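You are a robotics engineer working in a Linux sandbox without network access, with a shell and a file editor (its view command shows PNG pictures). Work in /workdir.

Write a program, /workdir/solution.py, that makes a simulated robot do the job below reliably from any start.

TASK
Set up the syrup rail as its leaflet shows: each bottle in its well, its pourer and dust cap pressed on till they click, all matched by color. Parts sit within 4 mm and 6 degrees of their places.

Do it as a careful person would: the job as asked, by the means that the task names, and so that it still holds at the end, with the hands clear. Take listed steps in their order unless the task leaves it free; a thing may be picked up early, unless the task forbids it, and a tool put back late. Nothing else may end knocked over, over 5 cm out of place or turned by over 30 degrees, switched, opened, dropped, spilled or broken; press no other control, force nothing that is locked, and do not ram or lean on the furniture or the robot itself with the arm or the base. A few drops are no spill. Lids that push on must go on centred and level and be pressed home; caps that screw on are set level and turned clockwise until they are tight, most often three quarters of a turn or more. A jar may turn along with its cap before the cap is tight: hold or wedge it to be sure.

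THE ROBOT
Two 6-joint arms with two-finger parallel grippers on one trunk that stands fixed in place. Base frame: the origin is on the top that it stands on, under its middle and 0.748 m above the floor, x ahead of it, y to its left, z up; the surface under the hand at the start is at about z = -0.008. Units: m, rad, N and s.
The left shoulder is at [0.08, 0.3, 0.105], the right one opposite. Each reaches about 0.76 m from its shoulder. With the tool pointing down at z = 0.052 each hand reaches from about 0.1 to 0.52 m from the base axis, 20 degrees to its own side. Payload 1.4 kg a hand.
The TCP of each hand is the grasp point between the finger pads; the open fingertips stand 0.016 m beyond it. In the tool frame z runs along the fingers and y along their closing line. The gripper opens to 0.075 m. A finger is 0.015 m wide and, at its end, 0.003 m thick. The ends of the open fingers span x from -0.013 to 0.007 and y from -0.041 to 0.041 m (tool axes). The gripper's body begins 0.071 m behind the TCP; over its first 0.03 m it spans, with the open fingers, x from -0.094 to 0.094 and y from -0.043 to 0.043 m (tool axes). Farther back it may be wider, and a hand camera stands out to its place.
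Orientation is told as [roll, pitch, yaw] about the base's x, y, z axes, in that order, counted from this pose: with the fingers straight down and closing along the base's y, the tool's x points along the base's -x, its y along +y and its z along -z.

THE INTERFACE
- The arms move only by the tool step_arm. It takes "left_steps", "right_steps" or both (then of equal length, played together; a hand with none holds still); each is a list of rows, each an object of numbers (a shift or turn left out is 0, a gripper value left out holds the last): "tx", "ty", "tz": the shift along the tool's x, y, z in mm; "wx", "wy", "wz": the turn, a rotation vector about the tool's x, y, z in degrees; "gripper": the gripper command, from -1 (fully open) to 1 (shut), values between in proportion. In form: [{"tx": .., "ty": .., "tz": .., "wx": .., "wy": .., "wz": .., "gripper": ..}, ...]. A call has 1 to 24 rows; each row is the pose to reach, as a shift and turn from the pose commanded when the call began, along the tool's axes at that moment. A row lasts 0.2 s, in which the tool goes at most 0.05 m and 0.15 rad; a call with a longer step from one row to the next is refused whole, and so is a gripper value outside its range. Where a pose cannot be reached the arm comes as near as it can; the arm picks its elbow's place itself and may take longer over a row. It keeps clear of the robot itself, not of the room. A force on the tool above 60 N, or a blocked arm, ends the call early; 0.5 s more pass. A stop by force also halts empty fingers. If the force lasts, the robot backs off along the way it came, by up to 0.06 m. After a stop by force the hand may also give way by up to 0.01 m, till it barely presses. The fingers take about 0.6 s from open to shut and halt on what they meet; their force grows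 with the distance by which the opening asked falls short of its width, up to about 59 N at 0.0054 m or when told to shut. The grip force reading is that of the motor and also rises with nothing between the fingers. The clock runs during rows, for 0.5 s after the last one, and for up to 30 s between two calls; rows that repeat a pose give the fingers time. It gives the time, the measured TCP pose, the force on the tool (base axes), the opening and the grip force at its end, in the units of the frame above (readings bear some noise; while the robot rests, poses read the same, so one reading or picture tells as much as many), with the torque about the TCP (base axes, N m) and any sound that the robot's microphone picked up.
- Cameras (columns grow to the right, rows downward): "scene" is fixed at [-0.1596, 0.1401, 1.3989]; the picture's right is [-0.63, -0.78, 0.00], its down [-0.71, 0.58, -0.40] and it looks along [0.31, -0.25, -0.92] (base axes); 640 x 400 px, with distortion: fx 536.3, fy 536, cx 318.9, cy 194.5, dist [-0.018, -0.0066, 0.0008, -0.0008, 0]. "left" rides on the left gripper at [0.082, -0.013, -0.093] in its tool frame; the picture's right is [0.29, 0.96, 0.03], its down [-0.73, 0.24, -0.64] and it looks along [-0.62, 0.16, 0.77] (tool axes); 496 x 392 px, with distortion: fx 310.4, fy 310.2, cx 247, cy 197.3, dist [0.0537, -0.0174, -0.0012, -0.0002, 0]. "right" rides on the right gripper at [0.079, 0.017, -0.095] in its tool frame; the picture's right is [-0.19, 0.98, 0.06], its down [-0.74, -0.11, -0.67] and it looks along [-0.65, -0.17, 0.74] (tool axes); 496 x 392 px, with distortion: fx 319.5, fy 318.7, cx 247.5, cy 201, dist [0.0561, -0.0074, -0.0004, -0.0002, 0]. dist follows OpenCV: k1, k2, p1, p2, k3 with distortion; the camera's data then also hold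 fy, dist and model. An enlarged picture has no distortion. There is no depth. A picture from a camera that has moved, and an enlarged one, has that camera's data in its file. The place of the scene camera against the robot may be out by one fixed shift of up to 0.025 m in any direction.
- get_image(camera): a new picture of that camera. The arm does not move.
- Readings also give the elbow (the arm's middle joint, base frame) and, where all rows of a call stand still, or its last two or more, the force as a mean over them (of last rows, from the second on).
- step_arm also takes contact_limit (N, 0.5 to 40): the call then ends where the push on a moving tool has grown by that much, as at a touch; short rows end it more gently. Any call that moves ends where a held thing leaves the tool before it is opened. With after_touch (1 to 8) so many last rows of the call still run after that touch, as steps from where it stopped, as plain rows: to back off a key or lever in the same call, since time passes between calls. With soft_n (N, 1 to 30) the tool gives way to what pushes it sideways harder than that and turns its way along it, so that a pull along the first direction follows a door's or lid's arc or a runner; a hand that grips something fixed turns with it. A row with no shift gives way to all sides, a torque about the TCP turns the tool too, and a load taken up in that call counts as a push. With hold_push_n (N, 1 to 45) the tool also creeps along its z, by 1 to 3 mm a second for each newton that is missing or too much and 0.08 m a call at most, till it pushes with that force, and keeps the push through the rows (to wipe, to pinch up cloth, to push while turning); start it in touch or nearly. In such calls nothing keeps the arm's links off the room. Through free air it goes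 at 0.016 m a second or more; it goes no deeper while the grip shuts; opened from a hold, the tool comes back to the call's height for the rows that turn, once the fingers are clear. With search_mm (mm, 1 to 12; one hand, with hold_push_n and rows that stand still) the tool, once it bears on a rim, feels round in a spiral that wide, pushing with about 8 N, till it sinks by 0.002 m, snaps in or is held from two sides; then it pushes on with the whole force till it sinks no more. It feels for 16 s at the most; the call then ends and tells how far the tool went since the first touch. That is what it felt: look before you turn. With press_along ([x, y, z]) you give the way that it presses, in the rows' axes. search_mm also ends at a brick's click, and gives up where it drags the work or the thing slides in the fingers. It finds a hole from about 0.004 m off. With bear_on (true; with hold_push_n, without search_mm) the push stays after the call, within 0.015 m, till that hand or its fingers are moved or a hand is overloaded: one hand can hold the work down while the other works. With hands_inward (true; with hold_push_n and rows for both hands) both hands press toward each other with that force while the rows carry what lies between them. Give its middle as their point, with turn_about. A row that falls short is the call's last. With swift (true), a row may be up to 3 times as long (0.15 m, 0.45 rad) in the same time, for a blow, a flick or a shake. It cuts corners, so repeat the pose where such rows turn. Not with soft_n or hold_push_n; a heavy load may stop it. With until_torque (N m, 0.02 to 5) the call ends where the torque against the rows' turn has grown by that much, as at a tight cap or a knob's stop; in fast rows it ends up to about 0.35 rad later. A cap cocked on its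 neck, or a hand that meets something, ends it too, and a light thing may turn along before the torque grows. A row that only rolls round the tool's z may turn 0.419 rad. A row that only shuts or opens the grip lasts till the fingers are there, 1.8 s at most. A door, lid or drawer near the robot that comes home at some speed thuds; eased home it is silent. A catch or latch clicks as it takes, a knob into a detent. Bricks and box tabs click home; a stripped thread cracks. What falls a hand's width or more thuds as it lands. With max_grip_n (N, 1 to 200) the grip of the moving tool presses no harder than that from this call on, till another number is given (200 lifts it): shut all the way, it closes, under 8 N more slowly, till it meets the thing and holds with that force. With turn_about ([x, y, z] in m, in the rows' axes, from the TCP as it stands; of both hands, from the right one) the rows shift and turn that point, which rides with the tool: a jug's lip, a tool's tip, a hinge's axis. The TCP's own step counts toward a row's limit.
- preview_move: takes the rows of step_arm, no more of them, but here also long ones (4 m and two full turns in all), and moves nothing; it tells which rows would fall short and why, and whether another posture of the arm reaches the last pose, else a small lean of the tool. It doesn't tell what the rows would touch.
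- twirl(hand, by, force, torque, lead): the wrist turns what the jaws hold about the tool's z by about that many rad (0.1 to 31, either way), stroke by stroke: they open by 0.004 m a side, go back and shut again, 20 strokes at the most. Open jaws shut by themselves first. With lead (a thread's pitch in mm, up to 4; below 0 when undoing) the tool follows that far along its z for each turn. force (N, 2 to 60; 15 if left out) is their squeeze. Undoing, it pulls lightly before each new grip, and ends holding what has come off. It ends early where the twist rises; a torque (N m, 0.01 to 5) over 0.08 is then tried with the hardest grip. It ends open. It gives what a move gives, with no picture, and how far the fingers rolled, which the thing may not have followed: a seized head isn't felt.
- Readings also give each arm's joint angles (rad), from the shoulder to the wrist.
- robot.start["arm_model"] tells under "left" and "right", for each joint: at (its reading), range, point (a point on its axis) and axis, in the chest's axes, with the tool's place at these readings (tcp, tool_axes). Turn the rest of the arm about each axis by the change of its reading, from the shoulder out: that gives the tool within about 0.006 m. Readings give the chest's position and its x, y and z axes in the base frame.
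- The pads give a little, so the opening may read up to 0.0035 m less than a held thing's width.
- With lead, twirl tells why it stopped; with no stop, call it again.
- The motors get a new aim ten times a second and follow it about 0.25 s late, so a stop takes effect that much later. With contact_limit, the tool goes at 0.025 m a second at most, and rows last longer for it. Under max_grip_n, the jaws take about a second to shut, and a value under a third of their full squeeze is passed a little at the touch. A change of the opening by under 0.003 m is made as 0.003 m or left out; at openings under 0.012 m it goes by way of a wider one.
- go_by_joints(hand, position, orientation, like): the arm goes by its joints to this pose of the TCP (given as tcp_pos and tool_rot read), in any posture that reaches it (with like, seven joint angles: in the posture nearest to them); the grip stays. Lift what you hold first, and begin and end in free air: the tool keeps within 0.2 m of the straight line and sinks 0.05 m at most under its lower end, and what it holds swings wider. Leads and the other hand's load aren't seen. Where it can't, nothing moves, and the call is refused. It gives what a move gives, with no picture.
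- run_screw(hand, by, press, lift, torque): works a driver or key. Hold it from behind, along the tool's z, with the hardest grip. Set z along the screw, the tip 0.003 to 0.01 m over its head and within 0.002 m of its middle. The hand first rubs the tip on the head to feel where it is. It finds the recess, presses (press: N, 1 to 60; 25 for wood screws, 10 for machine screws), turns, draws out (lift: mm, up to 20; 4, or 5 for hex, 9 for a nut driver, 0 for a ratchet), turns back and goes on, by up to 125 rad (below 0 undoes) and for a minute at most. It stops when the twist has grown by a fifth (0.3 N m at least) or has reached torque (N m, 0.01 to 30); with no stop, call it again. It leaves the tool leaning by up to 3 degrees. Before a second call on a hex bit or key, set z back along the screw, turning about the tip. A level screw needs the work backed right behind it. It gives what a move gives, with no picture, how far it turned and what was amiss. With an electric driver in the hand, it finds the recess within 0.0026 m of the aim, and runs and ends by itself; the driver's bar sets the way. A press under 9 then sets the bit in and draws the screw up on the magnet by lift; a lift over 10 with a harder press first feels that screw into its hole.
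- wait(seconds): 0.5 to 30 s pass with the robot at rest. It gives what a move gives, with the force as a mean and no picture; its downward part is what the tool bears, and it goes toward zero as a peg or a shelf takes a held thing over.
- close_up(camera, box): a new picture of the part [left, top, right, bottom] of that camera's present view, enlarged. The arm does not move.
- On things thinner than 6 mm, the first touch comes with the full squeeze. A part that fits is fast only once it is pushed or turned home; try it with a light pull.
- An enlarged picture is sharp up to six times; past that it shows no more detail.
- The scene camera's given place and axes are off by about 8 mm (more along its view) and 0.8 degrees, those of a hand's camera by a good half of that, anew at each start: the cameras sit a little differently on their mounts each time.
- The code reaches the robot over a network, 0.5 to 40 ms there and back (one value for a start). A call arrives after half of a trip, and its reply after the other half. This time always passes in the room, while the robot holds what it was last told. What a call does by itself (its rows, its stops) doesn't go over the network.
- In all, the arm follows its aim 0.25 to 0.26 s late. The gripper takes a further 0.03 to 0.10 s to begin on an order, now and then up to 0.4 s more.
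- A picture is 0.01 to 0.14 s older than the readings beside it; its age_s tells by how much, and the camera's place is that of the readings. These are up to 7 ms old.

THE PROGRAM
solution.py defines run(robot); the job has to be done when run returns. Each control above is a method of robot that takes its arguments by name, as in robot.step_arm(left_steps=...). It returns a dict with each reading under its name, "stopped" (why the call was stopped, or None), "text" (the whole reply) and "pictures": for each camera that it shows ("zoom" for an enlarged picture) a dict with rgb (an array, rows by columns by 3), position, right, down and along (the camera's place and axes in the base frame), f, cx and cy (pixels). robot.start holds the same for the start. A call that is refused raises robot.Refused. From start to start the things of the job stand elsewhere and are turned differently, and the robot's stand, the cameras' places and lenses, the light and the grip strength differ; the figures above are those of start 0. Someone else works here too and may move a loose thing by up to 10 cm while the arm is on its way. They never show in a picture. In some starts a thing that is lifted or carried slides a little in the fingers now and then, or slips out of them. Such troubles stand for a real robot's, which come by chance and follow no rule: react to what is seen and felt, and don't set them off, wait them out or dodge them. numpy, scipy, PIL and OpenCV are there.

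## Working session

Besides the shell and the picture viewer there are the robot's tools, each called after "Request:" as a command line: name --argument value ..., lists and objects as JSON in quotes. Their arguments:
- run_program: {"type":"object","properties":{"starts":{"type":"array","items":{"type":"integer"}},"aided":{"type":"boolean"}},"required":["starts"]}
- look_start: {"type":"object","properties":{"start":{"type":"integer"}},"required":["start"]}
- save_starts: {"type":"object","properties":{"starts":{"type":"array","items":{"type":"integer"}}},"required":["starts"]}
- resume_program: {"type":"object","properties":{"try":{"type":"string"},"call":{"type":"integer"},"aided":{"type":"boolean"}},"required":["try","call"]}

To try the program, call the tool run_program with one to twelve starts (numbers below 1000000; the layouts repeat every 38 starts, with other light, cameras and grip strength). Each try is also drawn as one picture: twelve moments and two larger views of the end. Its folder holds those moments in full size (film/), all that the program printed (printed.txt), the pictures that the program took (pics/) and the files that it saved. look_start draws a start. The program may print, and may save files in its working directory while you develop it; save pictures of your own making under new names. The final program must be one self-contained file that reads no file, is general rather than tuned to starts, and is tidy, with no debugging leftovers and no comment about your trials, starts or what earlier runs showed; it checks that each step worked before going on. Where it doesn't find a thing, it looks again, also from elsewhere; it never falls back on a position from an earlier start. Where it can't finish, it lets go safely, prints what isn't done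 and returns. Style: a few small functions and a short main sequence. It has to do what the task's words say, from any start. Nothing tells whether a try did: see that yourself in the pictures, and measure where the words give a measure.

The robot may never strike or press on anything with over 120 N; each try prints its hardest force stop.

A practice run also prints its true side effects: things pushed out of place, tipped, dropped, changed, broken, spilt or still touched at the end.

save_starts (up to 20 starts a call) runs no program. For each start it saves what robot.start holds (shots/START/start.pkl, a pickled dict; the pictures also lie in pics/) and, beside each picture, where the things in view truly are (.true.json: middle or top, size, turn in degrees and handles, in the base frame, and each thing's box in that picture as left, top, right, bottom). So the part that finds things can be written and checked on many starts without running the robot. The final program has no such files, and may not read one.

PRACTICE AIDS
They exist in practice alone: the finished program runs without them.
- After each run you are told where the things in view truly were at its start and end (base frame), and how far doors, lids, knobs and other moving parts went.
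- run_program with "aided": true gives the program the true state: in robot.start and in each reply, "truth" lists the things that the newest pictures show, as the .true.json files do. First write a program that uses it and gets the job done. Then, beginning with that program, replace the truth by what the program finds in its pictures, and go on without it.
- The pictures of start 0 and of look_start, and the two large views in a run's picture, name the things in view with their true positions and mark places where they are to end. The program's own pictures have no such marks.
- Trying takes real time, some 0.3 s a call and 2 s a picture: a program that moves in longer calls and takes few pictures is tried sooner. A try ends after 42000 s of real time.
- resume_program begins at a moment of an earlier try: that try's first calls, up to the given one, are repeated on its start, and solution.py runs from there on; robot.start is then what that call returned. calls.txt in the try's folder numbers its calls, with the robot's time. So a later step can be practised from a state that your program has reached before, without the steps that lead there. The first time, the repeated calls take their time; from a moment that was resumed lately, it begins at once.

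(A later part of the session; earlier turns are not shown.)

```bash
cd /workdir && cat src/plan.py src/job.py src/debug.py
```

```text
# ---------------------------------------------------------------- choosing grips

# Where the pads take a part: height on it, its width there, depth of its axis behind the fingertips, and how bad that is.
Hold = namedtuple("Hold", "height width depth cost")
HOLDS = {"bottle": (Hold(0.076, 0.048, 0.017, 0.0), Hold(0.084, 0.048, 0.010, 0.6), Hold(0.060, 0.048, 0.014, 0.4),
                    Hold(0.125, 0.025, 0.008, 2.0)),
         "pourer": (Hold(0.0295, 0.028, 0.009, 0.0), Hold(0.0285, 0.028, 0.005, 0.7)),
         "cap": (Hold(0.018, 0.0144, 0.0055, 0.0), Hold(0.018, 0.0144, 0.004, 1.0))}
STAND_OFF = {"bottle": 0.06, "pourer": 0.045, "cap": 0.035}
PLAY = 0.006
# Angles between the fingers and the part's way down; above 0 the hand's camera is on the part's lower side.
TILTS = np.radians(np.arange(-120, 141, 5))
TURNS = twist(np.outer(np.radians(np.arange(0, 360, 10)), [0, 0, 0, 0, 0, 1]))
Move = namedtuple("Move", "cost arm hold start end goal")


def opening(part, hold):
    return hold.width * part.size + 2 * PLAY


def grips(part, hold):
    """The part's pose in the tool's frame for each tilt, and whether it then stays clear of the palm and the camera."""
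    down = np.c_[np.sin(TILTS), 0 * TILTS, np.cos(TILTS)]
    pad = np.array([0.001, 0, 0.016]) - hold.depth * np.array([0.38, 0, 0.92])
    poses = frame(pad + hold.height * part.size * down, -down, [0, 1, 0])
    balls = hand_balls(opening(part, hold), frame([0.08, 0, -0.094], [-0.64, 0, 0.76]))
    return poses, np.array([min((s.distance(balls[:, :3]) - balls[:, 3]).min() for s in part.at(T).solids()) > 0.004 for T in poses])


def reach(arm, part, hold, lift):
    """For each tilt, the cost and the tool's pose of the best way to close in on a part and to lift it."""
    held, fits = grips(part, hold)
    T = frame(part.T[:3, 3], part.T[:3, 2], [0.01, 0, 1]) @ TURNS @ np.linalg.inv(held)[:, None]
    back = -STAND_OFF[part.kind] * T[..., :3, 2]
    q, margin = arm.solve(shifted(T, np.stack([0 * back, 0.4 * back, back, 0 * back + lift * UP])))
    margin = margin.min(0)
    good = fits[:, None] & (margin > 0.04) & (np.ptp(q, axis=0).max(-1) < 0.7) & (np.abs(T[..., 2, 1]) < 0.55)
    gaps = np.full(q.shape[:3], -1.0)
    if good.any():
        gaps[:, good] = [arm.clearance(one[good], opening(part, hold), skip=(part.name,)) for one in q]
    cost = (((0.007 - gaps.min(0)) / 0.003).clip(0) ** 2 + ((0.02 - gaps[2:].min(0)) / 0.012).clip(0) ** 2 - 15 * gaps.min(0).clip(0, 0.02)
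            + ((0.2 - margin) / 0.12).clip(0) ** 2 + strain(q).max(0) + (T[..., 2, 1] / 0.3) ** 2 + 0.3)
    cost[gaps.min(0) < -0.005] = np.inf
    return cost.min(1), T[np.arange(len(TILTS)), cost.argmin(1)]


def seating_cost(kind):
    """How ill each tilt suits aiming a part at its seat and pressing it in."""
    if kind == "bottle":
        return ((TILTS - 0.25) / 1.2) ** 2
    return np.where(TILTS > 0.3, ((TILTS - 0.8) / 0.6) ** 2, np.inf)


def options(room, part, seated=False):
    """`reach` for each arm and hold."""
    lift = (MOUTH[part.kind] - SEAT[part.kind]) * part.size + 0.018 if seated else 0.04
    found = {(arm, hold): reach(arm, part, hold, lift) for arm in room.arms.values() for hold in HOLDS[part.kind]}
    return {key: (cost + seating_cost(part.kind) if seated else cost, T) for key, (cost, T) in found.items()}


def best_move(starts, ends, goal):
    """The cheapest grip that suits both ends of a move."""
    moves = []
    for (arm, hold), (cost, T) in starts.items():
        total = hold.cost + cost + ends[arm, hold][0]
        i = total.argmin()
        moves.append(Move(total[i], arm, hold, T[i], ends[arm, hold][1][i], goal))
    return min(moves, key=lambda move: move.cost)


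def resting_places(room, part, arms, count):
    """The part set down on bare table, in places that these arms reach with ease, with its foot toward the last of them."""
    length = BAND[part.kind][2] * part.size
    spots, bare = GROUND[::5, ::5].reshape(-1, 3) + (room.table + 0.02) * UP, room.bare[::5, ::5].ravel()
    solids = [room.leaflet] + room.heaps + [s for name, t in room.things.items() if name != part.name for s in t.solids()]
    space = np.min([bare] + [solid.distance(spots) for solid in solids], 0) - length / 2
    ways = [np.array([0.06, 0.3 * SIDE[arm.name]]) - spots[:, :2] for arm in arms]
    cost = sum(((np.linalg.norm(way, axis=1) - 0.31) / 0.1) ** 2 for way in ways) + ((0.04 - space) / 0.015).clip(0) ** 2
    for n in range(count):
        i = np.argmin(cost + RANDOM.uniform(0, 1, len(cost)))
        cost += np.linalg.norm(spots - spots[i], axis=1) < 0.04
        yaw = np.arctan2(-ways[-1][i, 1], -ways[-1][i, 0]) + RANDOM.uniform(-1.5, 1.5)
        axis = UP if part.kind == "bottle" and n % 2 else np.array([np.cos(yaw), np.sin(yaw), 0])
        laid = part.at(frame(spots[i] - axis * length / 2, axis))
        tight = ((0.03 - space[i] - 0.3 * length * axis[2]) / 0.012).clip(0) ** 2
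        yield laid.at(shifted(laid.T, (room.table - laid.lowest()[2]) * UP)), tight


def plan(room, part):
    """The next move of a part: to its seat, or else to a place where it can be taken better."""
    seat = room.seat(part.kind, part.colour)
    starts, ends = options(room, part), options(room, seat, seated=True)
    moves = [best_move(starts, ends, None)]
    arms = [min(side, key=lambda key: side[key][0].min())[0] for side in (starts, ends)]
    least = sum(min(cost.min() + hold.cost for (_, hold), (cost, _) in side.items()) for side in (starts, ends))
    if moves[0].cost > least + 4:
        for laid, tight in resting_places(room, part, arms, 10):
            between = options(room, laid)
            first = best_move(starts, between, laid)
            moves.append(first._replace(cost=first.cost + best_move(between, ends, None).cost + tight + 1))
    return min(moves, key=lambda move: move.cost)


# ---------------------------------------------------------------- looking closely

class Lost(Trouble):
    """A thing is not where it was last seen."""


def two_views(arm, points, near, skip, around=None):
    """Two postures, some way apart, from which the camera sees some points well; the second is the nearer to `around`."""
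    q, ways, share = arm.viewpoints(points, near, 1.8 * near, skip, around)
    merit = 4 * share + unit(ways)[:, 2].clip(0, 0.8) - strain(q) - np.linalg.norm(ways, axis=1) / near
    second = np.argmax(merit - (0 if around is None else 2 * np.linalg.norm(q - around, axis=1)))
    apart = np.arccos((unit(ways) @ unit(ways[second])).clip(-1, 1))
    return q[[np.argmax(merit - ((apart - 0.7) / 0.3) ** 2 - 0.6 * np.linalg.norm(q - q[second], axis=1)), second]]


def inspect(room, arm, name):
    """Look closely at a loose part and at what lies around it; follow it if it has been moved."""
    for _ in range(3):
        part, close, wide = room.things[name], [], []
        height, _, length = BAND[part.kind]
        for q in two_views(arm, part.span(-0.015, length + 0.015), 0.14 + 0.5 * length, (name,)):
            arm.go(q)
            arm.rest(0.8)
            close.append(arm.look(part.point(length / 2), 0.6 * length + 0.02))
            wide.append(arm.look(margin=0.004).without(room.leaflet))
        found, score = recognise(part.kind, part.colour, part.size, part.point(height), close)
        show("inspect", close, part, found, score)
        if score > 0.1 and np.linalg.norm(found.point(height) - part.point(height)) < 0.025:
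            room.put(found)
            refit_neighbours(room, found, wide)
            room.level(found)
            return
        moved = [other for other in loose_parts(room, wide, part.colour) if other.name == name]
        if not moved:
            break
        room.put(moved[0])
    raise Lost(f"the {name} is not where it was")


def refit_neighbours(room, part, pictures):
    """Note anew where the things stand that are close to a part."""
    middle = part.point(BAND[part.kind][0])
    for thing in list(room.things.values()):
        if thing is part or (thing.kind, thing.colour) in room.done or min(s.distance(middle) for s in thing.solids()) > 0.1:
            continue
        if thing.kind == "board":
            found, score = fit(thing, pictures, (0.008, 0.006, 0.004, 0.002, 0.002), (0.01, 0.01, 0.005, 0, 0, 0.03, 0))
        elif thing.kind in BAND and all(in_sight(p, thing.span(0, BAND[thing.kind][2])).mean() > 0.7 for p in pictures):
            found, score = recognise(thing.kind, thing.colour, thing.size, thing.point(BAND[thing.kind][0]), pictures)
        else:
            continue
        if score > 0.15:
            room.put(found)


def see_held(arm):
    """Note how the part sits between the fingers."""
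    part = arm.held.at(arm.T @ arm.held.T)
    length = BAND[part.kind][2]
    picture = arm.look(part.point(length / 2), 0.55 * length + 0.008)
    found, score = fit(part, [picture], REACHES[part.kind], (0.0005, 0.004, 0.008, 0.2, 0.02, 0, 0))
    show("held", [picture], part, found, score)
    if score < 0.2:
        raise Trouble(f"the {part.name} does not sit well in the fingers")
    arm.held = found.at(arm.mount @ np.linalg.inv(picture.T) @ found.T)


# ---------------------------------------------------------------- taking a part and setting it down

REACHES = {"bottle": (0.008, 0.006, 0.004, 0.002, 0.0015, 0.001), "pourer": (0.006, 0.004, 0.003, 0.002, 0.001, 0.0008),
           "cap": (0.005, 0.004, 0.003, 0.0015, 0.001, 0.0007)}
SQUEEZE = {"bottle": 200, "pourer": 200, "cap": 30}


def back_off(T, by):
    return shifted(T, -by * T[:3, 2])


def nudge(arm, T):
    """Glide to a pose, and again while the readings tell that the tool is off."""
    for _ in range(4):
        arm.glide(T)
        if np.linalg.norm(arm.T[:3, 3] - T[:3, 3]) < 0.0007:
            break


def pick(room, move, part):
    """Close in on a part by sight, grip it and lift it."""
    arm, grip, length = move.arm, np.linalg.inv(move.start) @ part.T, BAND[part.kind][2]
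    arm.set_grip(opening(part, move.hold))
    arm.go(arm.solve(back_off(move.start, STAND_OFF[part.kind]))[0])
    arm.feel_friction()
    for share in (0.5, 0):
        picture = arm.look(part.point(length / 2), 0.55 * length + 0.012)
        found, score = fit(part, [picture], REACHES[part.kind], (0.003, 0.003, 0.003, 0.03, 0.03, 0, 0))
        show("hover", [picture], part, found, score)
        if score < 0.25:
            raise Trouble(f"the {part.name} is not under the hand")
        part = found
        arm.glide(back_off(part.T @ np.linalg.inv(grip), share * STAND_OFF[part.kind]), free=share > 0)
    log("at grip", (np.linalg.inv(arm.T) @ part.T @ np.linalg.inv(grip))[:3, 3] * 1000)
    arm.set_grip(0, max_grip_n=SQUEEZE[part.kind])
    log("width", arm.width * 1000, move.hold.width * part.size * 1000, arm.reply[arm.name + "_finger_force"])
    if not -0.005 < arm.width - move.hold.width * part.size < 0.002:
        arm.set_grip(opening(part, move.hold))
        arm.glide(back_off(arm.T, STAND_OFF[part.kind]))
        raise Trouble(f"the fingers missed the {part.name}")
    held = np.linalg.inv(arm.T) @ room.things.pop(part.name).at(part.T).T
    arm.held = part.at(frame(held[:3, 3] * [1, 0, 1], held[:3, 2] * [1, 0, 1], [0, 1, 0]))
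    arm.glide(shifted(arm.T, 0.04 * UP), free=False)
    see_held(arm)


def bringing(arm, goal, like):
    """The tool's pose, turned as nearly as can be like another, that has the held part at a goal."""
    return frame(goal.T[:3, 3], goal.T[:3, 2], like[:3, :3] @ arm.held.T[:3, 0]) @ np.linalg.inv(arm.held.T)


def let_go(room, arm):
    """Open the fingers a little and draw them off the part."""
    part, arm.held = arm.held.at(arm.T @ arm.held.T), None
    room.put(part)
    arm.set_grip(arm.width + 2 * PLAY + 0.002)
    arm.glide(back_off(arm.T, STAND_OFF[part.kind]), 0.04, free=False)


def set_down(room, arm, goal, like):
    """Lower the held part until it rests on the table, and let go."""
    T = bringing(arm, goal, like)
    arm.go(arm.solve(shifted(T, 0.035 * UP))[0])
    arm.feel_friction()
    for height in np.arange(0.004, -0.02, -0.005):
        arm.glide(shifted(T, height * UP), free=False)
        if arm.T[2, 3] - T[2, 3] - height > 0.0035:
            break
    log("set down", height, (arm.T[2, 3] - T[2, 3]) * 1000)
    let_go(room, arm)


# ---------------------------------------------------------------- seating a part

BELOW = {"pourer": "bottle", "cap": "pourer"}
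TRIES = [(0, 0)] + [(r * np.cos(a), r * np.sin(a)) for r, n in ((0.003, 6), (0.0058, 10)) for a in np.arange(n) * 2 * np.pi / n]


def see_rail(room, arm, colour, around):
    """Look at the place in the rail where the held part is to go, and note where the rail is now."""
    rail, bottle = room.things["rail"], room.seat("bottle", colour)
    placed, pictures = [room.seat(*part) for part in room.done], []
    empty = ("bottle", colour) not in room.done
    points = bottle.span(0.03, 0.045) if empty else bottle.span(0.06, 0.15)
    for q in two_views(arm, points, 0.19, ("rail", bottle.name, f"{colour} pourer"), around):
        arm.go(q)
        arm.rest(0.8)
        held = arm.held.at(arm.T @ arm.held.T)
        pictures.append(arm.look(points.mean(0), 0.09).without(held))
    if empty:
        found, score = fit(rail, pictures, REACHES["bottle"], (0.01, 0.01, 0.005, 0, 0, 0.03, 0), placed)
        show("rail", pictures, rail, found, score)
    else:
        seen, score = fit(bottle, pictures, REACHES["bottle"], (0.01, 0.01, 0.005, 0, 0, 0, 0), [p for p in placed if p.name != bottle.name])
        show("stack", pictures, bottle, seen, score)
        found = rail.at(shifted(rail.T, seen.T[:3, 3] - bottle.T[:3, 3]))
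    if score < 0.2:
        raise Lost("the rail is not where it was")
    room.put(found)


def aim(room, arm, seat, like):
    """The tool's pose that has the held part home, from a look at it and at the part that is to take it."""
    see_held(arm)
    if seat.kind in BELOW:
        below = room.seat(BELOW[seat.kind], seat.colour)
        picture = arm.look(seat.point(0.01), 0.045).without(arm.held.at(arm.T @ arm.held.T))
        found, score = fit(slide(below, picture, 0.006), [picture], (0.0012, 0.001, 0.0008), (0.002, 0.002, 0.002, 0, 0, 0, 0))
        show("aim", [picture], below, found, score)
        if score < 0.1:
            raise Lost(f"the {below.name} is not under the {seat.kind}")
        mouth = MOUTH[seat.kind] - SEAT[below.kind]
        room.put(room.things["rail"].at(shifted(room.things["rail"].T, found.point(mouth) - below.point(mouth))))
    return bringing(arm, room.seat(seat.kind, seat.colour), like)


def press(arm, force, sway=0.0):
    """Push the held part straight down, swaying the push sideways, and ease off again; gives the replies' text."""
    q, turns = arm.q, np.arange(8) * np.pi / 2.5
    J = jacobian(arm.name, q, (arm.T @ arm.held.T)[:3, 3]).T / STIFFNESS[:, None]
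    forces = np.r_[np.linspace(0, -force * UP, 6), -force * UP + sway * np.c_[np.cos(turns), np.sin(turns), 0 * turns]]
    text = arm.play(np.tile(q, (len(forces), 1)), arm.drag.mean(0) + forces @ J.T)
    log("  pressed", force, arm.reply[arm.name + "_force"], (arm.T[:3, 3] - chain(arm.name, q)[0][:3, 3]) * 1000)
    return text + arm.play(np.tile(arm.q, (6, 1)), np.linspace(arm.command - arm.reading, arm.drag.mean(0), 6))


def enter(arm, home, depth):
    """Lower the held part into its opening; where it lands on the rim, try round about."""
    toward = frame(UP, UP, home[:3, 2] - home[:3, 0])[:3, :2]
    for offset in TRIES:
        nudge(arm, shifted(home, toward @ offset + (depth + 0.005) * UP))
        log("  above", np.array(offset) * 1000, (arm.T[:3, 3] - home[:3, 3] - depth * UP) * 1000, gap(arm))
        arm.glide(shifted(home, toward @ offset + (depth - 0.016) * UP), free=False)
        log("  down", (arm.T[:3, 3] - home[:3, 3] - depth * UP) * 1000, gap(arm))
        if arm.T[2, 3] - home[2, 3] > depth - 0.007:
            press(arm, 3.0, 2.5)
            log("  swayed", (arm.T[:3, 3] - home[:3, 3] - depth * UP) * 1000, gap(arm))
        if arm.T[2, 3] - home[2, 3] < depth - 0.007:
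            return
    raise Trouble(f"the {arm.held.name} does not go in")


def seat_part(room, arm, like):
    """Bring the held part over its seat, put it in and press it home."""
    kind, colour = arm.held.kind, arm.held.colour
    depth = (MOUTH[kind] - SEAT[kind]) * arm.held.size
    over = lambda: arm.solve(shifted(bringing(arm, room.seat(kind, colour), like), (depth + 0.016) * UP))[0]
    see_rail(room, arm, colour, over())
    arm.go(over())
    arm.feel_friction()
    for _ in range(2):
        home = aim(room, arm, room.seat(kind, colour), like)
        nudge(arm, shifted(home, (depth + 0.007) * UP))
    enter(arm, home, depth)
    arm.glide(shifted(arm.T, (home[2, 3] - arm.T[2, 3] - 0.004) * UP), free=False)
    log("  lowered", (arm.T[:3, 3] - home[:3, 3]) * 1000, gap(arm))
    for force in {"bottle": (3,), "pourer": (11, 14, 17, 20, 23), "cap": (4, 6, 8, 11, 14, 17, 20)}[kind]:
        text = press(arm, force, 1.5)
        log("  after", (arm.T[:3, 3] - home[:3, 3]) * 1000, gap(arm))
        if "snap" in text or "click" in text:
            break
    let_go(room, arm)
    room.done.add((kind, colour))
    room.put(room.things["rail"])


# ---------------------------------------------------------------- the job

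def work_with(room, arm):
    """Have the other arm out of the way."""
    for other in room.arms.values():
        if other is not arm and np.abs(other.q - PARK).max() > 0.15:
            other.go(PARK)


def advance(room, name):
    """Make the next move of a part."""
    arm = plan(room, room.things[name]).arm
    work_with(room, arm)
    inspect(room, arm, name)
    part = room.things[name]
    move = plan(room, part)
    log_move(move, part)
    if move.cost == np.inf:
        raise Trouble(f"the {name} cannot be reached")
    work_with(room, move.arm)
    try:
        pick(room, move, part)
        if move.goal:
            set_down(room, move.arm, move.goal, move.end)
        else:
            seat_part(room, move.arm, move.end)
    finally:
        if move.arm.held and move.arm.width > 0.004:
            move.arm.glide(shifted(move.arm.T, 0.02 * UP), free=False)
            set_down(room, move.arm, part, move.start)
        move.arm.held = None


def install(room, kind):
    """Seat all four parts of a kind, each time trying the one that has given the least trouble."""
    troubles = dict.fromkeys(COLOURS, 0.0)
    while troubles:
        colour = min(troubles, key=lambda c: int(troubles[c]))
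        try:
            if not room.surveyed or f"{colour} {kind}" not in room.things:
                survey(room)
            if f"{colour} {kind}" not in room.things:
                raise Trouble(f"the {colour} {kind} was not found")
            advance(room, f"{colour} {kind}")
        except Trouble as trouble:
            log("TROUBLE", trouble)
            room.surveyed &= not isinstance(trouble, Lost)
            troubles[colour] += 1
        troubles[colour] += 0.2
        if (kind, colour) in room.done:
            del troubles[colour]
        elif troubles[colour] > 3.5:
            raise Trouble(f"the {colour} {kind} could not be seated")


def run(robot):
    room = DEBUG["room"] = Room(robot)
    try:
        raise_arms(room)
        learn_arms(room)
        for kind in BAND:
            install(room, kind)
    except Trouble as trouble:
        print("Not finished:", trouble)
    work_with(room, None)
    finish(room)


import pickle, time
np.set_printoptions(precision=3, suppress=True, linewidth=200)
DEBUG = {"shots": []}
def log(*a):
    r = DEBUG.get("room")
    t = max(x.reply["time_s"] for x in r.arms.values()) if r else 0
    print("%5.0f" % t, *[round(float(x), 3) if isinstance(x, (float, np.floating)) else x for x in a], flush=True)
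def plain(x):
    if isinstance(x, (Picture, Body, Hull, Solid, Room, Arm)):
        return {"@": type(x).__name__, **{k: plain(v) for k, v in x.__dict__.items() if k not in ("robot", "room")}}
    if isinstance(x, dict): return {k: plain(v) for k, v in x.items()}
    if isinstance(x, (list, tuple)): return [plain(v) for v in x]
    return x
def revive(x):
    if isinstance(x, dict) and "@" in x:
        o = globals()[x["@"]].__new__(globals()[x["@"]]); o.__dict__.update({k: revive(v) for k, v in x.items() if k != "@"})
        if x["@"] == "Room":
            for a in o.arms.values(): a.room = o
        return o
    if isinstance(x, dict): return {k: revive(v) for k, v in x.items()}
    if isinstance(x, list): return [revive(v) for v in x]
    return x
def keep(name, x): pickle.dump(plain(x), open(name + ".pkl", "wb"))
def fetch(path): return revive(pickle.load(open(path, "rb")))
TRUTH = {}
NAMES = {'mint': 'green', 'grenadine': 'red', 'honey': 'yellow', 'curacao': 'blue'}
def short(n):
    w = n.split()
    return {"syrup rail": "rail", "pourer board": "board"}.get(n) or NAMES.get(w[0], w[0]) + " " + w[-1]
class Spy:
    def __init__(s, robot): s.r = robot; s.n = 0
    def __getattr__(s, k):
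        f = getattr(s.r, k)
        if not callable(f) or isinstance(f, type): return f
        def call(**a):
            r = f(**a); s.n += 1
            for t in r.get("truth") or []: TRUTH[short(t["name"])] = t
            for line in r["text"].splitlines():
                if k in ("step_arm", "wait", "go_by_joints") and not line.startswith(("left_", "right_", "time_s", "chest", "left joints allow", "right joints allow")): log("   TEXT", line[:250])
            return r
        return call
_init = Room.__init__
def _spy_init(self, robot): DEBUG["spy"] = Spy(robot); _init(self, DEBUG["spy"])
Room.__init__ = _spy_init
def middle_of(b): return b.point(BAND[b.kind][2] / 2 if b.kind in BAND else 0.0225)
def show(tag, pictures, before, found, score):
    if "spy" not in DEBUG: return
    n = DEBUG["spy"].n; t = TRUTH.get(found.name)
    log(f"[{n}]", tag, found.name, "%.2f" % score, "moved", ((middle_of(found) - middle_of(before)) * 1000).round(1), "%.1f°" % np.degrees(np.arccos(min(1, before.T[:3, 2] @ found.T[:3, 2]))),
        *(("err", ((middle_of(found) - t["centre"]) * 1000).round(1)) if t else ()))
    keep(f"s{n:04d}_{tag}", dict(pictures=pictures, before=before, found=found, score=score, truth=dict(TRUTH)))
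def gap(arm):
    if not TRUTH: return ""
    arm.robot.get_image(camera=arm.name)
    h = arm.held; room = DEBUG["room"]; t = TRUTH[h.name]
    if h.kind == "bottle":
        r = TRUTH["rail"]; a = np.radians(r["yaw"])
        at = np.array(r["centre"]) + h.size * (np.array([np.cos(a), np.sin(a), 0]) * WELLS[COLOURS.index(h.colour)][0] / 1000 - 0.0225 * UP)
    else:
        k = BELOW[h.kind]; at = TRUTH[f"{h.colour} {k}"]["centre"] - (SEAT[k] + BAND[k][2] / 2) * h.size * UP
    d = (t["centre"] - at - (SEAT[h.kind] + BAND[h.kind][2] / 2) * h.size * UP) * 1000
    return f"true(fwd,left,up) {(d @ frame(UP, UP, arm.T[:3, 2] - arm.T[:3, 0])[:3, :3]).round(1)} tilt {t['tilt']}"
def log_move(move, part):
    G = np.linalg.inv(move.start) @ part.T; n = DEBUG["spy"].n
    log(f"[{n}] MOVE", part.name, move.arm.name, "cost %.1f" % move.cost, "tilt %.0f" % np.degrees(np.arctan2(-G[0, 2], -G[2, 2])), move.hold[:3:2], "up" if part.T[2, 2] > .8 else "lying", "-> " + (str(move.goal.T[:3, 3]) if move.goal else "seat"))
    keep(f"room{n:04d}", DEBUG["room"])
    if DEBUG.get("sweep"): keep(f"sweep{n:04d}", DEBUG.pop("sweep"))
def finish(room):
    if DEBUG.get("sweep"): keep("sweep9999", DEBUG.pop("sweep")); keep("room9999", room)
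    log("END done", len(room.done), "calls", DEBUG["spy"].n, "cpu", time.process_time()); print(" " * 3000)
```

View /workdir/start0/pics/000_scene.png

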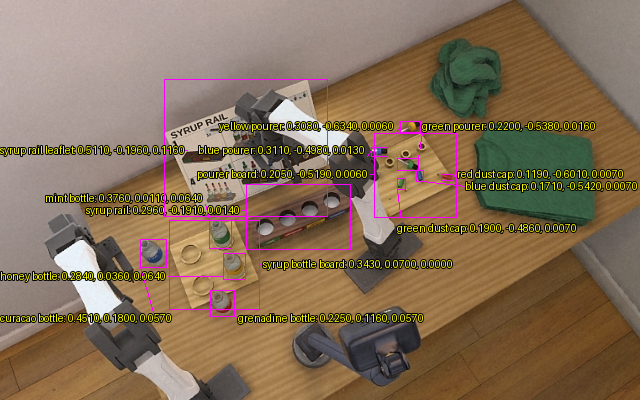

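```bash
cd /workdir && cat tmp/sum.py tmp/v.py tmp/ed.py tmp/r.py tmp/common.py tmp/p1.py; ls runs | tail -20; ls runs/022_start2 | head -80
```

```text
import sys,glob,re,collections
# one line per try: moves and troubles
for d in sorted(glob.glob(f'/workdir/runs/{sys.argv[1]}*')):
    L=[l.strip() for l in open(d+'/printed.txt') if l.strip()]; out=[]; last=''; pecks=0; force=''
    for l in L:
        w=l.split()
        if m:=re.search(r'\[(\d+)\] (\w+) ',l): last=m.group(1)
        if ' MOVE ' in l: out.append(f"|{last}:{w[3][0]}{w[4][0]}{w[5][0].upper()}{float(w[7]):.0f}/{w[9]}"+('' if 'seat' in l else '>')); pecks=0
        elif 'TROUBLE' in l: out.append('!'+last+' '+' '.join(w[2:])[-34:]+'! ')
        elif ' above ' in l:
            pecks+=1
            if pecks>1: out.append('p')
        elif ' pressed ' in l and force: out.append(f' {force}{float(w[2]):.0f}'); force=''
        elif 'heard' in l:
            if 'snap' in l or 'click' in l: force='*'
            else: out.append(' '+w[-1].upper())
        elif ' found ' in l: out.append(f' S{len(w)-2}')
        elif ' END ' in l: out.append(f' END {w[3]} {w[0]}s')
        elif 'Error' in l or 'Refused' in l: out.append(' '+l[:80])
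    print(d.split('/')[-1],''.join(out))
exec(open('/workdir/tmp/common.py').read())
# v.py run n n n ...   : overlays of saved fits
run=sys.argv[1]; ims=[];lab=[]
for n in sys.argv[2:]:
    if '_' in n: run=n; continue
    f=glob.glob(f'runs/{run}/s{int(n):04d}_*.pkl')[0]; d=fetch(f)
    for p in d['pictures']:
        im=bgr(p); pts=edges(d['before'],p,.001)[0]
        if os.environ.get('B'): dots(im,p.pixels(pts),(0,255,0),.8)
        ims.append(draw(p,[d['found']],None,im)); lab.append(f"{f[-14:-4]} {d['found'].name} {d['score']:.2f}")
mont(ims,'tmp/a.png',min(len(ims),int(os.environ.get('C',3))),float(os.environ.get('Z',1)),lab)
def sub(f,a,b):
    f='/workdir/src/'+f+'.py'; s=open(f).read(); assert s.count(a)==1,(f,a,s.count(a)); open(f,'w').write(s.replace(a,b))
def fn(f,name,new):
    """replace a top-level function or a method"""
    import re
    f='/workdir/src/'+f+'.py'; s=open(f).read()
    m=re.search(r'^( *)def '+name+r'\(',s,re.M); ind=len(m.group(1))
    e=re.compile(r'\n+(?= {0,%d}\S)|\n*\Z'%ind).search(s,m.end())
    open(f,'w').write(s[:m.start()]+new.strip('\n')+s[e.start():])
exec(open('/workdir/tmp/common.py').read())
def room_at(run,n):
    f=[x for x in sorted(glob.glob(f'/workdir/runs/{run}/room*.pkl')) if int(x[-8:-4])<=n][-1]; return fetch(f)
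import sys,pickle,glob,time,types,os
sys.path[:0]=['/workdir/tmp']
os.environ.setdefault('OMP_NUM_THREADS','1');os.environ.setdefault('OPENBLAS_NUM_THREADS','1')
from mont import mont
for _f in ['kin','arm','calib','shapes','see','room','plan','job','debug']:
    _p=f'/workdir/src/{_f}.py'
    if os.path.exists(_p): exec(compile(open(_p).read(),_p,'exec'))
np.set_printoptions(precision=2,suppress=True,linewidth=220)
def P(d):
    p=Picture.__new__(Picture); p.__dict__.update(d); p.__dict__.setdefault('hand','scene'); return p
def load(run):
    d=pickle.load(open(run+'/log.pkl','rb'))
    for k in('scene','sweep','cal'): d[k]=[P(x) for x in d[k]]
    arms={}
    for h in SIDE:
        a=Arm.__new__(Arm); a.name=h; a.told_mount=a.mount=d['mount'][h]; a.zero_error=np.zeros(6); a.give=GIVE; arms[h]=a
        if 'arms' in d: a.__dict__.update(d['arms'][h])
    d['arms']=arms
    d['close']=[P(x) for x in d.get('close',[])]
    for p in d['scene']: p.blocks=[]
    for p in d['close']+d['sweep']+d['cal']:
        p.blocks=[Hull(carry(p.T@np.linalg.inv(arms[p.hand].mount), b)) for b in hand_blocks(p.width,.0015)]
    return d
def bgr(p): return np.ascontiguousarray(p.rgb[...,::-1])
def dots(im,uv,c=(0,255,0),r=1):
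    for u in np.asarray(uv).reshape(-1,2):
        if abs(u).max()<5000: cv2.circle(im,(int(u[0]*16+.5),int(u[1]*16+.5)),int(r*16),c,-1,cv2.LINE_AA,4)
    return im

def draw(p,bodies,reach=None,im=None):
    im=bgr(p) if im is None else im
    for b in bodies:
        o=[x for x in bodies if x is not b]
        pts,n,m,c=edges(b,p,reach or .001,o)
        dots(im,p.pixels(pts),(255,0,255),.8)
        if reach: dots(im,p.pixels((pts+n*m[:,None])[c>.15]),(255,255,0),.6)
    return im
COL={'mint':'green','grenadine':'red','honey':'yellow','curacao':'blue'}
def kc(name):
    w=name.split(); return w[-1],COL.get(w[0],w[0] if w[0] in COLOURS else None)
exec(open('/workdir/tmp/common.py').read())
from tr import truth,S
import collections
r=fetch('runs/018_start17/room.pkl')
def layout(s,rng):
    T=truth(s)
    if 'syrup rail' not in T: return None
    t=T['syrup rail']; size=t['size'][0]/.29; r.things={}; r.done=set(); r.heaps=[]; r.order=list(COLOURS)
    r.table=t['centre'][2]-.0225*size
    r.put(Body('rail',None,flat(*t['centre'][:2],r.table,np.radians(t['yaw'])),size))
    if 'pourer board' in T:
        t=T['pourer board']; r.put(Body('board',None,flat(*t['centre'][:2],r.table-.002,np.radians(t['yaw'])),size))
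    L=T.get('syrup rail leaflet',dict(centre=[.56,0],yaw=-90,size=[.34,.15,.25])); FL=flat(*L['centre'][:2],r.table,np.radians(L['yaw'])); w,dp,h=L['size']
    r.leaflet=Hull(carry(FL,np.array([[x*w/2,y,z] for x in(-1,1) for y,z in((-dp/2,-.01),(dp/2,-.01),(dp/2,h),(dp/2-.04,h))])))
    free=(GROUND[...,0]>.1)&(GROUND[...,1]<.33)&(GROUND[...,1]>-.7)
    if 'syrup bottle board' in T:
        t=T['syrup bottle board']; free&=Solid(flat(*t['centre'][:2],0,np.radians(t['yaw'])),[0,0,0],[.1*size,.1*size,1]).distance(GROUND)>0
    r.bare=cv2.distanceTransform(free.astype(np.uint8),cv2.DIST_L2,3)*CELL
    for n,t in T.items():
        k,c=kc(n)
        if k in BAND and c:
            a=np.radians(t['yaw']+90+180*rng.integers(2)); ti=np.radians(t['tilt']); ax=np.array([np.sin(ti)*np.cos(a),np.sin(ti)*np.sin(a),np.cos(ti)])
            r.put(Body(k,c,frame(t['centre']-ax*BAND[k][2]*size/2,ax),size))
    for a in r.arms.values(): a.zero_error=np.zeros(6); a.reading=a.command=PARK
    return r
if __name__=='__main__':
  for s in (S if len(sys.argv)<2 else map(int,sys.argv[1].split(','))):
    if not layout(s,np.random.default_rng(s)): continue
    out=[];t0=time.time()
    for k in BAND:
        for c in COLOURS:
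            n=f'{c} {k}'; o=''
            if n in r.things:
                for i in range(3):
                    m=plan(r,r.things[n]); G=np.linalg.inv(m.start)@r.things[n].T
                    o+=f'{m.arm.name[0]}{m.cost:.0f}'+(f'/{np.degrees(np.arctan2(-G[0,2],-G[2,2])):.0f}' if m.goal is None else '>')
                    if m.goal is None or m.cost==np.inf: break
                    r.put(m.goal)
            else: o='(%.0f)'%min(c.min() for c,_ in options(r,r.seat(k,c),True).values())
            out.append(o); r.done.add((k,c)); r.put(r.seat(k,c))
        out.append('|')
    print(s,*out,'%.0fs'%(time.time()-t0),flush=True)
013_start17
014_start17
015_start17
015_start6
016_start17
017_start17
018_start17
019_start2
019_start22
020_start2
021_start2
022_start11
022_start13
022_start19
022_start2
022_start20
022_start30
022_start4
022_start7
023_start7
calls.txt
film
film.png
pics
printed.txt
room0182.pkl
room0241.pkl
room0311.pkl
room0369.pkl
room0439.pkl
room0542.pkl
room0561.pkl
room0618.pkl
room0650.pkl
room0716.pkl
room0777.pkl
room0808.pkl
room0932.pkl
room1103.pkl
room1135.pkl
room1165.pkl
room1211.pkl
room1232.pkl
room1332.pkl
room1360.pkl
room1531.pkl
s0182_inspect.pkl
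s0188_hover.pkl
s0190_hover.pkl
s0194_held.pkl
s0204_rail.pkl
s0209_held.pkl
s0214_held.pkl
s0241_inspect.pkl
s0249_hover.pkl
s0251_hover.pkl
s0255_held.pkl
s0264_rail.pkl
s0270_held.pkl
s0275_held.pkl
s0311_inspect.pkl
s0318_hover.pkl
s0320_hover.pkl
s0324_held.pkl
s0332_rail.pkl
s0337_held.pkl
s0342_held.pkl
s0369_inspect.pkl
s0376_hover.pkl
s0378_hover.pkl
s0382_held.pkl
s0389_rail.pkl
s0395_held.pkl
s0400_held.pkl
s0439_inspect.pkl
s0444_hover.pkl
s0446_hover.pkl
s0450_held.pkl
s0457_stack.pkl
s0542_inspect.pkl
s0548_hover.pkl
s0550_hover.pkl
s0561_inspect.pkl
s0566_hover.pkl
s0568_hover.pkl
s0572_held.pkl
s0579_stack.pkl
s0585_held.pkl
s0586_aim.pkl
s0591_held.pkl
s0592_aim.pkl
s0618_inspect.pkl
s0624_hover.pkl
s0626_hover.pkl
s0630_held.pkl
s0650_inspect.pkl
s0656_hover.pkl
s0658_hover.pkl
s0662_held.pkl
s0671_stack.pkl
```

```bash
cd /workdir && python3 tmp/sum.py 022; awk '/\[1232\] MOVE/,/\[1332\]/' runs/022_start2/printed.txt | grep -v "head pan" | cut -c1-200
```

```text
022_start11  S12|199:gbL0/50|255:rbL1/30|315:ybL3/55|373:bbL1/50>|404:bbR2/70|462:gpR11/90>|491:gpR0/55 *11!547 the red pourer is not where it was!  S7|623:ypR2/70 *11|680:bpR3/80 *17|744:rpR22/-90>!775 the red pourer is not where it was!  S5|854:rpL6/70!863 the fingers missed the red pourer!  END 7 1232s
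022_start13  S12|202:gbL0/35|262:rbL0/50ppp|350:ybL0/35|408:bbL0/35!417  blue bottle is not under the hand! |428:bbL0/35!441 e does not sit well in the fingers! |460:bbL0/35!469  blue bottle is not under the hand!  END 3 634s
022_start19  S12|187:gbL1/15|249:rbL2/85>!260 anded pose is now the measured one! !282  yellow bottle is not where it was!  S11|355:bbL0/50!362  blue bottle is not under the hand! |372:rbL2/90>|400:rbL2/60|453:ybL1/15|512:bbL1/15p|584:gpR10/65!595 r does not sit well in the fingers! |620:rpR2/85 *11|683:ypR2/85!691 ellow pourer is not under the hand! |702:bpR0/45!713 anded pose is now the measured one! |723:gpR16/-115>!730 he fingers missed the green pourer! |743:ypR2/85 *11 S6|867:bpR3/130>|899:bpR1/75!917 the rail is not where it was!  S6|1067:gpL15/130>!1079 anded pose is now the measured one!  END 6 1558s
022_start2  S12|182:gbL0/45|241:rbL1/15p|311:ybL1/15|369:bbL1/15p|439:gpR9/65!457 the rail is not where it was!  S8|542:rpR0/45!550 e red pourer is not under the hand! |561:ypR2/80 *14|618:bpR0/45!630 r does not sit well in the fingers! |650:gpR10/90 *14|716:rpR0/45 *14|777:bpR0/45!789 r does not sit well in the fingers! |808:bpR0/45ppppppp *11|932:gcR2/80!952 the rail is not where it was!  S3 S4|1103:rcR6/-100>|1135:rcR5/-90>|1165:rcR2/75!1189 p does not sit well in the fingers! |1211:ycL13/95!1220 e yellow cap is not under the hand! |1232:bcR3/95ppp *14|1332:gcR6/-100>|1360:gcR2/70!1379 the rail is not where it was! !1379 camera finds no place to look from! !1379 camera finds no place to look from!  S3|1531:gcR2/70!1549 the rail is not where it was!  END 9 2182s
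022_start20  S12|195:gbR0/55|254:rbR0/55|308:ybR4/-65|371:bbR1/55!426 e green pourer is not where it was!  S8|498:rpR0/45!506 e red pourer is not under the hand! !516  yellow pourer is not where it was!  S8|591:bpR4/-90>|623:bpR3/85 *14!681 e green pourer is not where it was!  S7|754:rpR0/45!763 e red pourer is not under the hand! |773:ypLinf/-120!773 he yellow pourer cannot be reached! |782:gpR10/95>|810:gpR1/55 THUD THUD!821 anded pose is now the measured one!  END 5 1142s
022_start30  S12|182:gbR0/55|238:rbR0/65|297:ybR3/65!306 e fingers missed the yellow bottle! |320:bbR0/55!333 e does not sit well in the fingers! |352:ybR4/100>|382:ybR2/70|442:bbR0/55!504 e green pourer is not where it was! !504 camera finds no place to look from! !504 camera finds no place to look from! !504 camera finds no place to look from!  S8!585 e green pourer is not where it was! !585 camera finds no place to look from! !585 camera finds no place to look from! !585 camera finds no place to look from!  S7 S8!728 e green pourer is not where it was!  END 4 1065s
022_start4  S12|186:gbR0/55!198 e does not sit well in the fingers! |219:rbL0/-30!226 e red bottle is not under the hand! |237:ybL1/35|296:bbL2/50|365:gbL0/55|422:rbL1/25|480:gpR2/95 *20|540:rpLinf/-120!540 the red pourer cannot be reached! |549:ypR2/-60>!560 r does not sit well in the fingers! |576:bpR9/65!587 r does not sit well in the fingers! |605:rpLinf/-120!605 the red pourer cannot be reached! |614:ypR2/-65>|645:ypR1/65|718:bpR8/70 *14!779 the red pourer is not where it was!  END 7 1081s
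022_start7  S12|183:gbL0/35|239:rbL0/35|295:ybL1/60!305 eft arm was stopped: it fell short! |317:bbLinf/-120!317 the blue bottle cannot be reached! |325:ybL1/60!335 eft arm was stopped: it fell short! |348:bbLinf/-120!348 the blue bottle cannot be reached! |356:ybL1/60!367 eft arm was stopped: it fell short!  END 2 500s
 1726 [1232] MOVE blue cap right cost 3.2 tilt 95 (0.018, 0.0055) lying -> seat
 1736 [1239] hover blue cap 0.66 moved [ 0.6 -0.5  0.8] 2.1° err [18.2  8.8  0.1]
 1738 [1241] hover blue cap 0.65 moved [ 0.2 -0.2  0.6] 0.7° err [18.5  8.6  0.7]
 1740 at grip [-1.974  1.428 -0.42 ]
 1742 width 13.4 14.339 28.3
 1745 [1245] held blue cap 0.37 moved [ 0.4 -0.9 -1.6] 4.7° err [17.4  8.1 -1.6]
 1756 [1253] stack blue bottle 0.35 moved [-2.3 -1.8 -2.3] 0.0° err [ 1.2 13.9 -1.9]
 1763 [1259] held blue cap 0.29 moved [ 0.2 -0.1  0.4] 0.6° err [ 3.4 12.7 -1.5]
 1763 [1260] aim blue pourer 0.41 moved [ 0.8 -0.9 -0.8] 0.0° err [ 1.9 13.1 -2.8]
 1770 [1265] held blue cap 0.30 moved [-0.3 -0.5  0.1] 0.3° err [ 2.3 12.8 -2. ]
 1770 [1266] aim blue pourer 0.49 moved [3.2 1.3 1. ] 0.0° err [ 5.1 14.4 -1.8]
 1777   above [0 0] [-0.551  0.258  4.759] true(fwd,left,up) [ 3.  -1.1 30.6] tilt 2
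 1780   down [ 1.778  1.326 -0.339] true(fwd,left,up) [ 4.4 -0.9 26.6] tilt 1
 1783   pressed 3.0 [0.3, 0.2, 2.9] [-2.106  2.317  0.516]
 1785   swayed [-0.115  3.325 -0.364] true(fwd,left,up) [ 4.7  2.6 26.6] tilt 1
 1791   above [3. 0.] [2.366 2.273 5.952] true(fwd,left,up) [ 6.6 -1.4 32.6] tilt 2
 1794   down [ 3.397  3.125 -0.055] true(fwd,left,up) [ 7.2 -0.6 26.6] tilt 1
 1797   pressed 3.0 [0.4, -0.1, 3.5] [-3.5    3.357  0.108]
 1799   swayed [ 0.327  6.086 -0.066] true(fwd,left,up) [ 5.9  4.2 26.6] tilt 2
 1805   above [1.5   2.598] [-0.391  3.512  6.904] true(fwd,left,up) [ 4.1  1.8 32.6] tilt 2
 1807   down [ 0.153  4.737 -0.177] true(fwd,left,up) [ 4.8  1.3 26.6] tilt 1
 1811   pressed 3.0 [0.3, -0.4, 2.6] [-3.283  3.353  0.745]
 1812   swayed [-3.508  7.99  -0.226] true(fwd,left,up) [ 4.9  7.6 26.6] tilt 1
 1819   above [-1.5    2.598] [-2.023 -0.292  1.839] true(fwd,left,up) [ 0.6  0.8 27.6] tilt 2
 1821   down [ -2.774   0.349 -16.473] true(fwd,left,up) [0.6 0.8 9.6] tilt 2
 1823   lowered [-3.056  0.27   0.811] true(fwd,left,up) [0.6 0.8 1.6] tilt 1
 1826   pressed 4 [0.7, -0.9, 3.8] [-0.571  0.66   0.563]
 1828   after [-4.007  0.725  0.804] true(fwd,left,up) [0.  0.  1.6] tilt 1
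 1831   pressed 6 [1.2, -0.2, 4.8] [ 1.027 -0.412  0.971]
 1833   after [-3.113 -0.087  0.562] true(fwd,left,up) [0.  0.  1.6] tilt 1
 1836   pressed 8 [1.4, 0.0, 7.6] [0.198 0.577 1.65 ]
 1838   after [-3.58  -0.26   0.386] true(fwd,left,up) [0.  0.  1.6] tilt 1
 1841   pressed 11 [3.4, 0.0, 10.3] [ 0.585 -0.036  1.202]
 1843   after [-4.142 -0.176  0.738] true(fwd,left,up) [0.  0.  1.6] tilt 1
 1843    TEXT heard: snap
 1847   pressed 14 [3.0, 1.5, 13.3] [ 0.97  -0.431 -1.831]
 1848   after [-6.057 -0.514 -0.517] true(fwd,left,up) [0.  0.  0.6] tilt 1
 1861 [1332] inspect green cap 0.38 moved [ 4.2 -1.4 -2.3] 5.7° err [11.7 12.5 -2.5]
```

```bash
cd /workdir && python3 - <<'E'
import re,glob,collections
import numpy as np
S=collections.defaultdict(list)
for d in sorted(glob.glob('runs/022*')):
    for l in open(d+'/printed.txt'):
        m=re.search(r'\[(\d+)\] (inspect|hover|held|rail|stack|aim) (\w+ )?(\w+) ([\d.]+) moved',l)
        if m: S[m.group(2),m.group(4)].append((float(m.group(5)),d[5:],m.group(1),m.group(3)))
for k,v in sorted(S.items()):
    v.sort(); print(k,len(v),np.percentile([x[0] for x in v],[10,50,90]).round(2),[(x[0],x[1][9:],x[2],(x[3] or ' ')[0]) for x in v[:5]])
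E
```

```text
('aim', 'bottle') 26 [0.22 0.28 0.42] [(0.16, '11', '522', 'g'), (0.19, '2', '748', 'r'), (0.22, '11', '704', 'b'), (0.22, '4', '679', 'y'), (0.23, '2', '592', 'y')]
('aim', 'pourer') 2 [0.42 0.45 0.48] [(0.41, '2', '1260', 'b'), (0.49, '2', '1266', 'b')]
('held', 'bottle') 94 [0.27 0.43 0.52] [(0.14, '13', '441', 'b'), (0.16, '4', '198', 'g'), (0.18, '30', '333', 'b'), (0.21, '13', '215', 'g'), (0.23, '30', '455', 'b')]
('held', 'cap') 11 [0.29 0.33 0.46] [(0.19, '2', '1189', 'r'), (0.29, '2', '1259', 'b'), (0.3, '2', '1265', 'b'), (0.31, '2', '1146', 'r'), (0.31, '2', '944', 'g')]
('held', 'pourer') 55 [0.31 0.42 0.51] [(0.08, '19', '595', 'g'), (0.1, '4', '587', 'b'), (0.14, '4', '560', 'y'), (0.18, '2', '630', 'b'), (0.2, '2', '789', 'b')]
('hover', 'bottle') 86 [0.28 0.47 0.57] [(0.15, '13', '417', 'b'), (0.18, '19', '362', 'b'), (0.23, '13', '469', 'b'), (0.24, '4', '226', 'r'), (0.26, '13', '209', 'g')]
('hover', 'cap') 18 [0.27 0.44 0.55] [(0.12, '2', '1220', 'y'), (0.26, '2', '1218', 'y'), (0.27, '2', '940', 'g'), (0.34, '2', '938', 'g'), (0.4, '2', '1366', 'g')]
('hover', 'pourer') 70 [0.28 0.4  0.47] [(0.1, '19', '691', 'y'), (0.24, '20', '506', 'r'), (0.24, '20', '763', 'r'), (0.25, '2', '550', 'r'), (0.26, '11', '496', 'g')]
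('inspect', 'bottle') 51 [0.14 0.36 0.5 ] [(0.0, '13', '183', 'g'), (0.0, '19', '272', 'y'), (0.0, '19', '282', 'y'), (0.01, '4', '356', 'g'), (0.11, '19', '355', 'b')]
('inspect', 'cap') 9 [0.33 0.35 0.41] [(0.31, '2', '1531', 'g'), (0.33, '2', '1135', 'r'), (0.34, '2', '1360', 'g'), (0.34, '2', '932', 'g'), (0.35, '2', '1165', 'r')]
('inspect', 'pourer') 48 [0.03 0.36 0.46] [(0.0, '11', '547', 'r'), (0.0, '20', '426', 'g'), (0.0, '20', '516', 'y'), (0.0, '20', '681', 'g'), (0.0, '4', '779', 'r')]
('rail', 'rail') 29 [0.33 0.35 0.45] [(0.29, '19', '474', ' '), (0.31, '4', '257', ' '), (0.32, '7', '204', ' '), (0.33, '19', '534', ' '), (0.33, '7', '258', ' ')]
('stack', 'bottle') 20 [0.17 0.3  0.33] [(0.03, '2', '1549', 'g'), (0.16, '2', '1379', 'g'), (0.17, '2', '457', 'g'), (0.2, '19', '917', 'b'), (0.2, '2', '952', 'g')]
```

```bash
cd /workdir && C=4 Z=.62 B=1 python3 tmp/v.py 022_start13 417 441 022_start4 198 226 022_start30 333 022_start19 362 022_start2 457 952 1549
```

```text
(no output)
```

View /workdir/tmp/a.png

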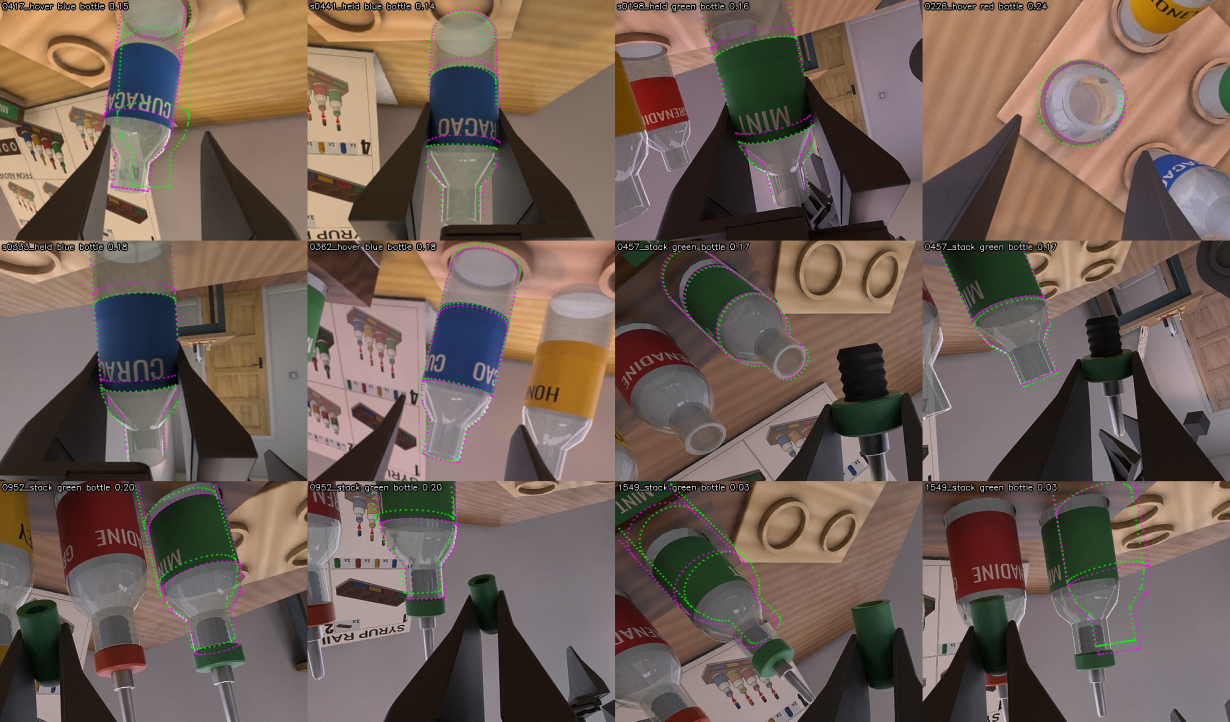

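```bash
cd /workdir && C=4 Z=.62 B=1 python3 tmp/v.py 022_start19 595 691 022_start4 587 560 022_start2 630 789 550 1189 1218 1220 022_start20 506 022_start11 496
```

```text
(no output)
```

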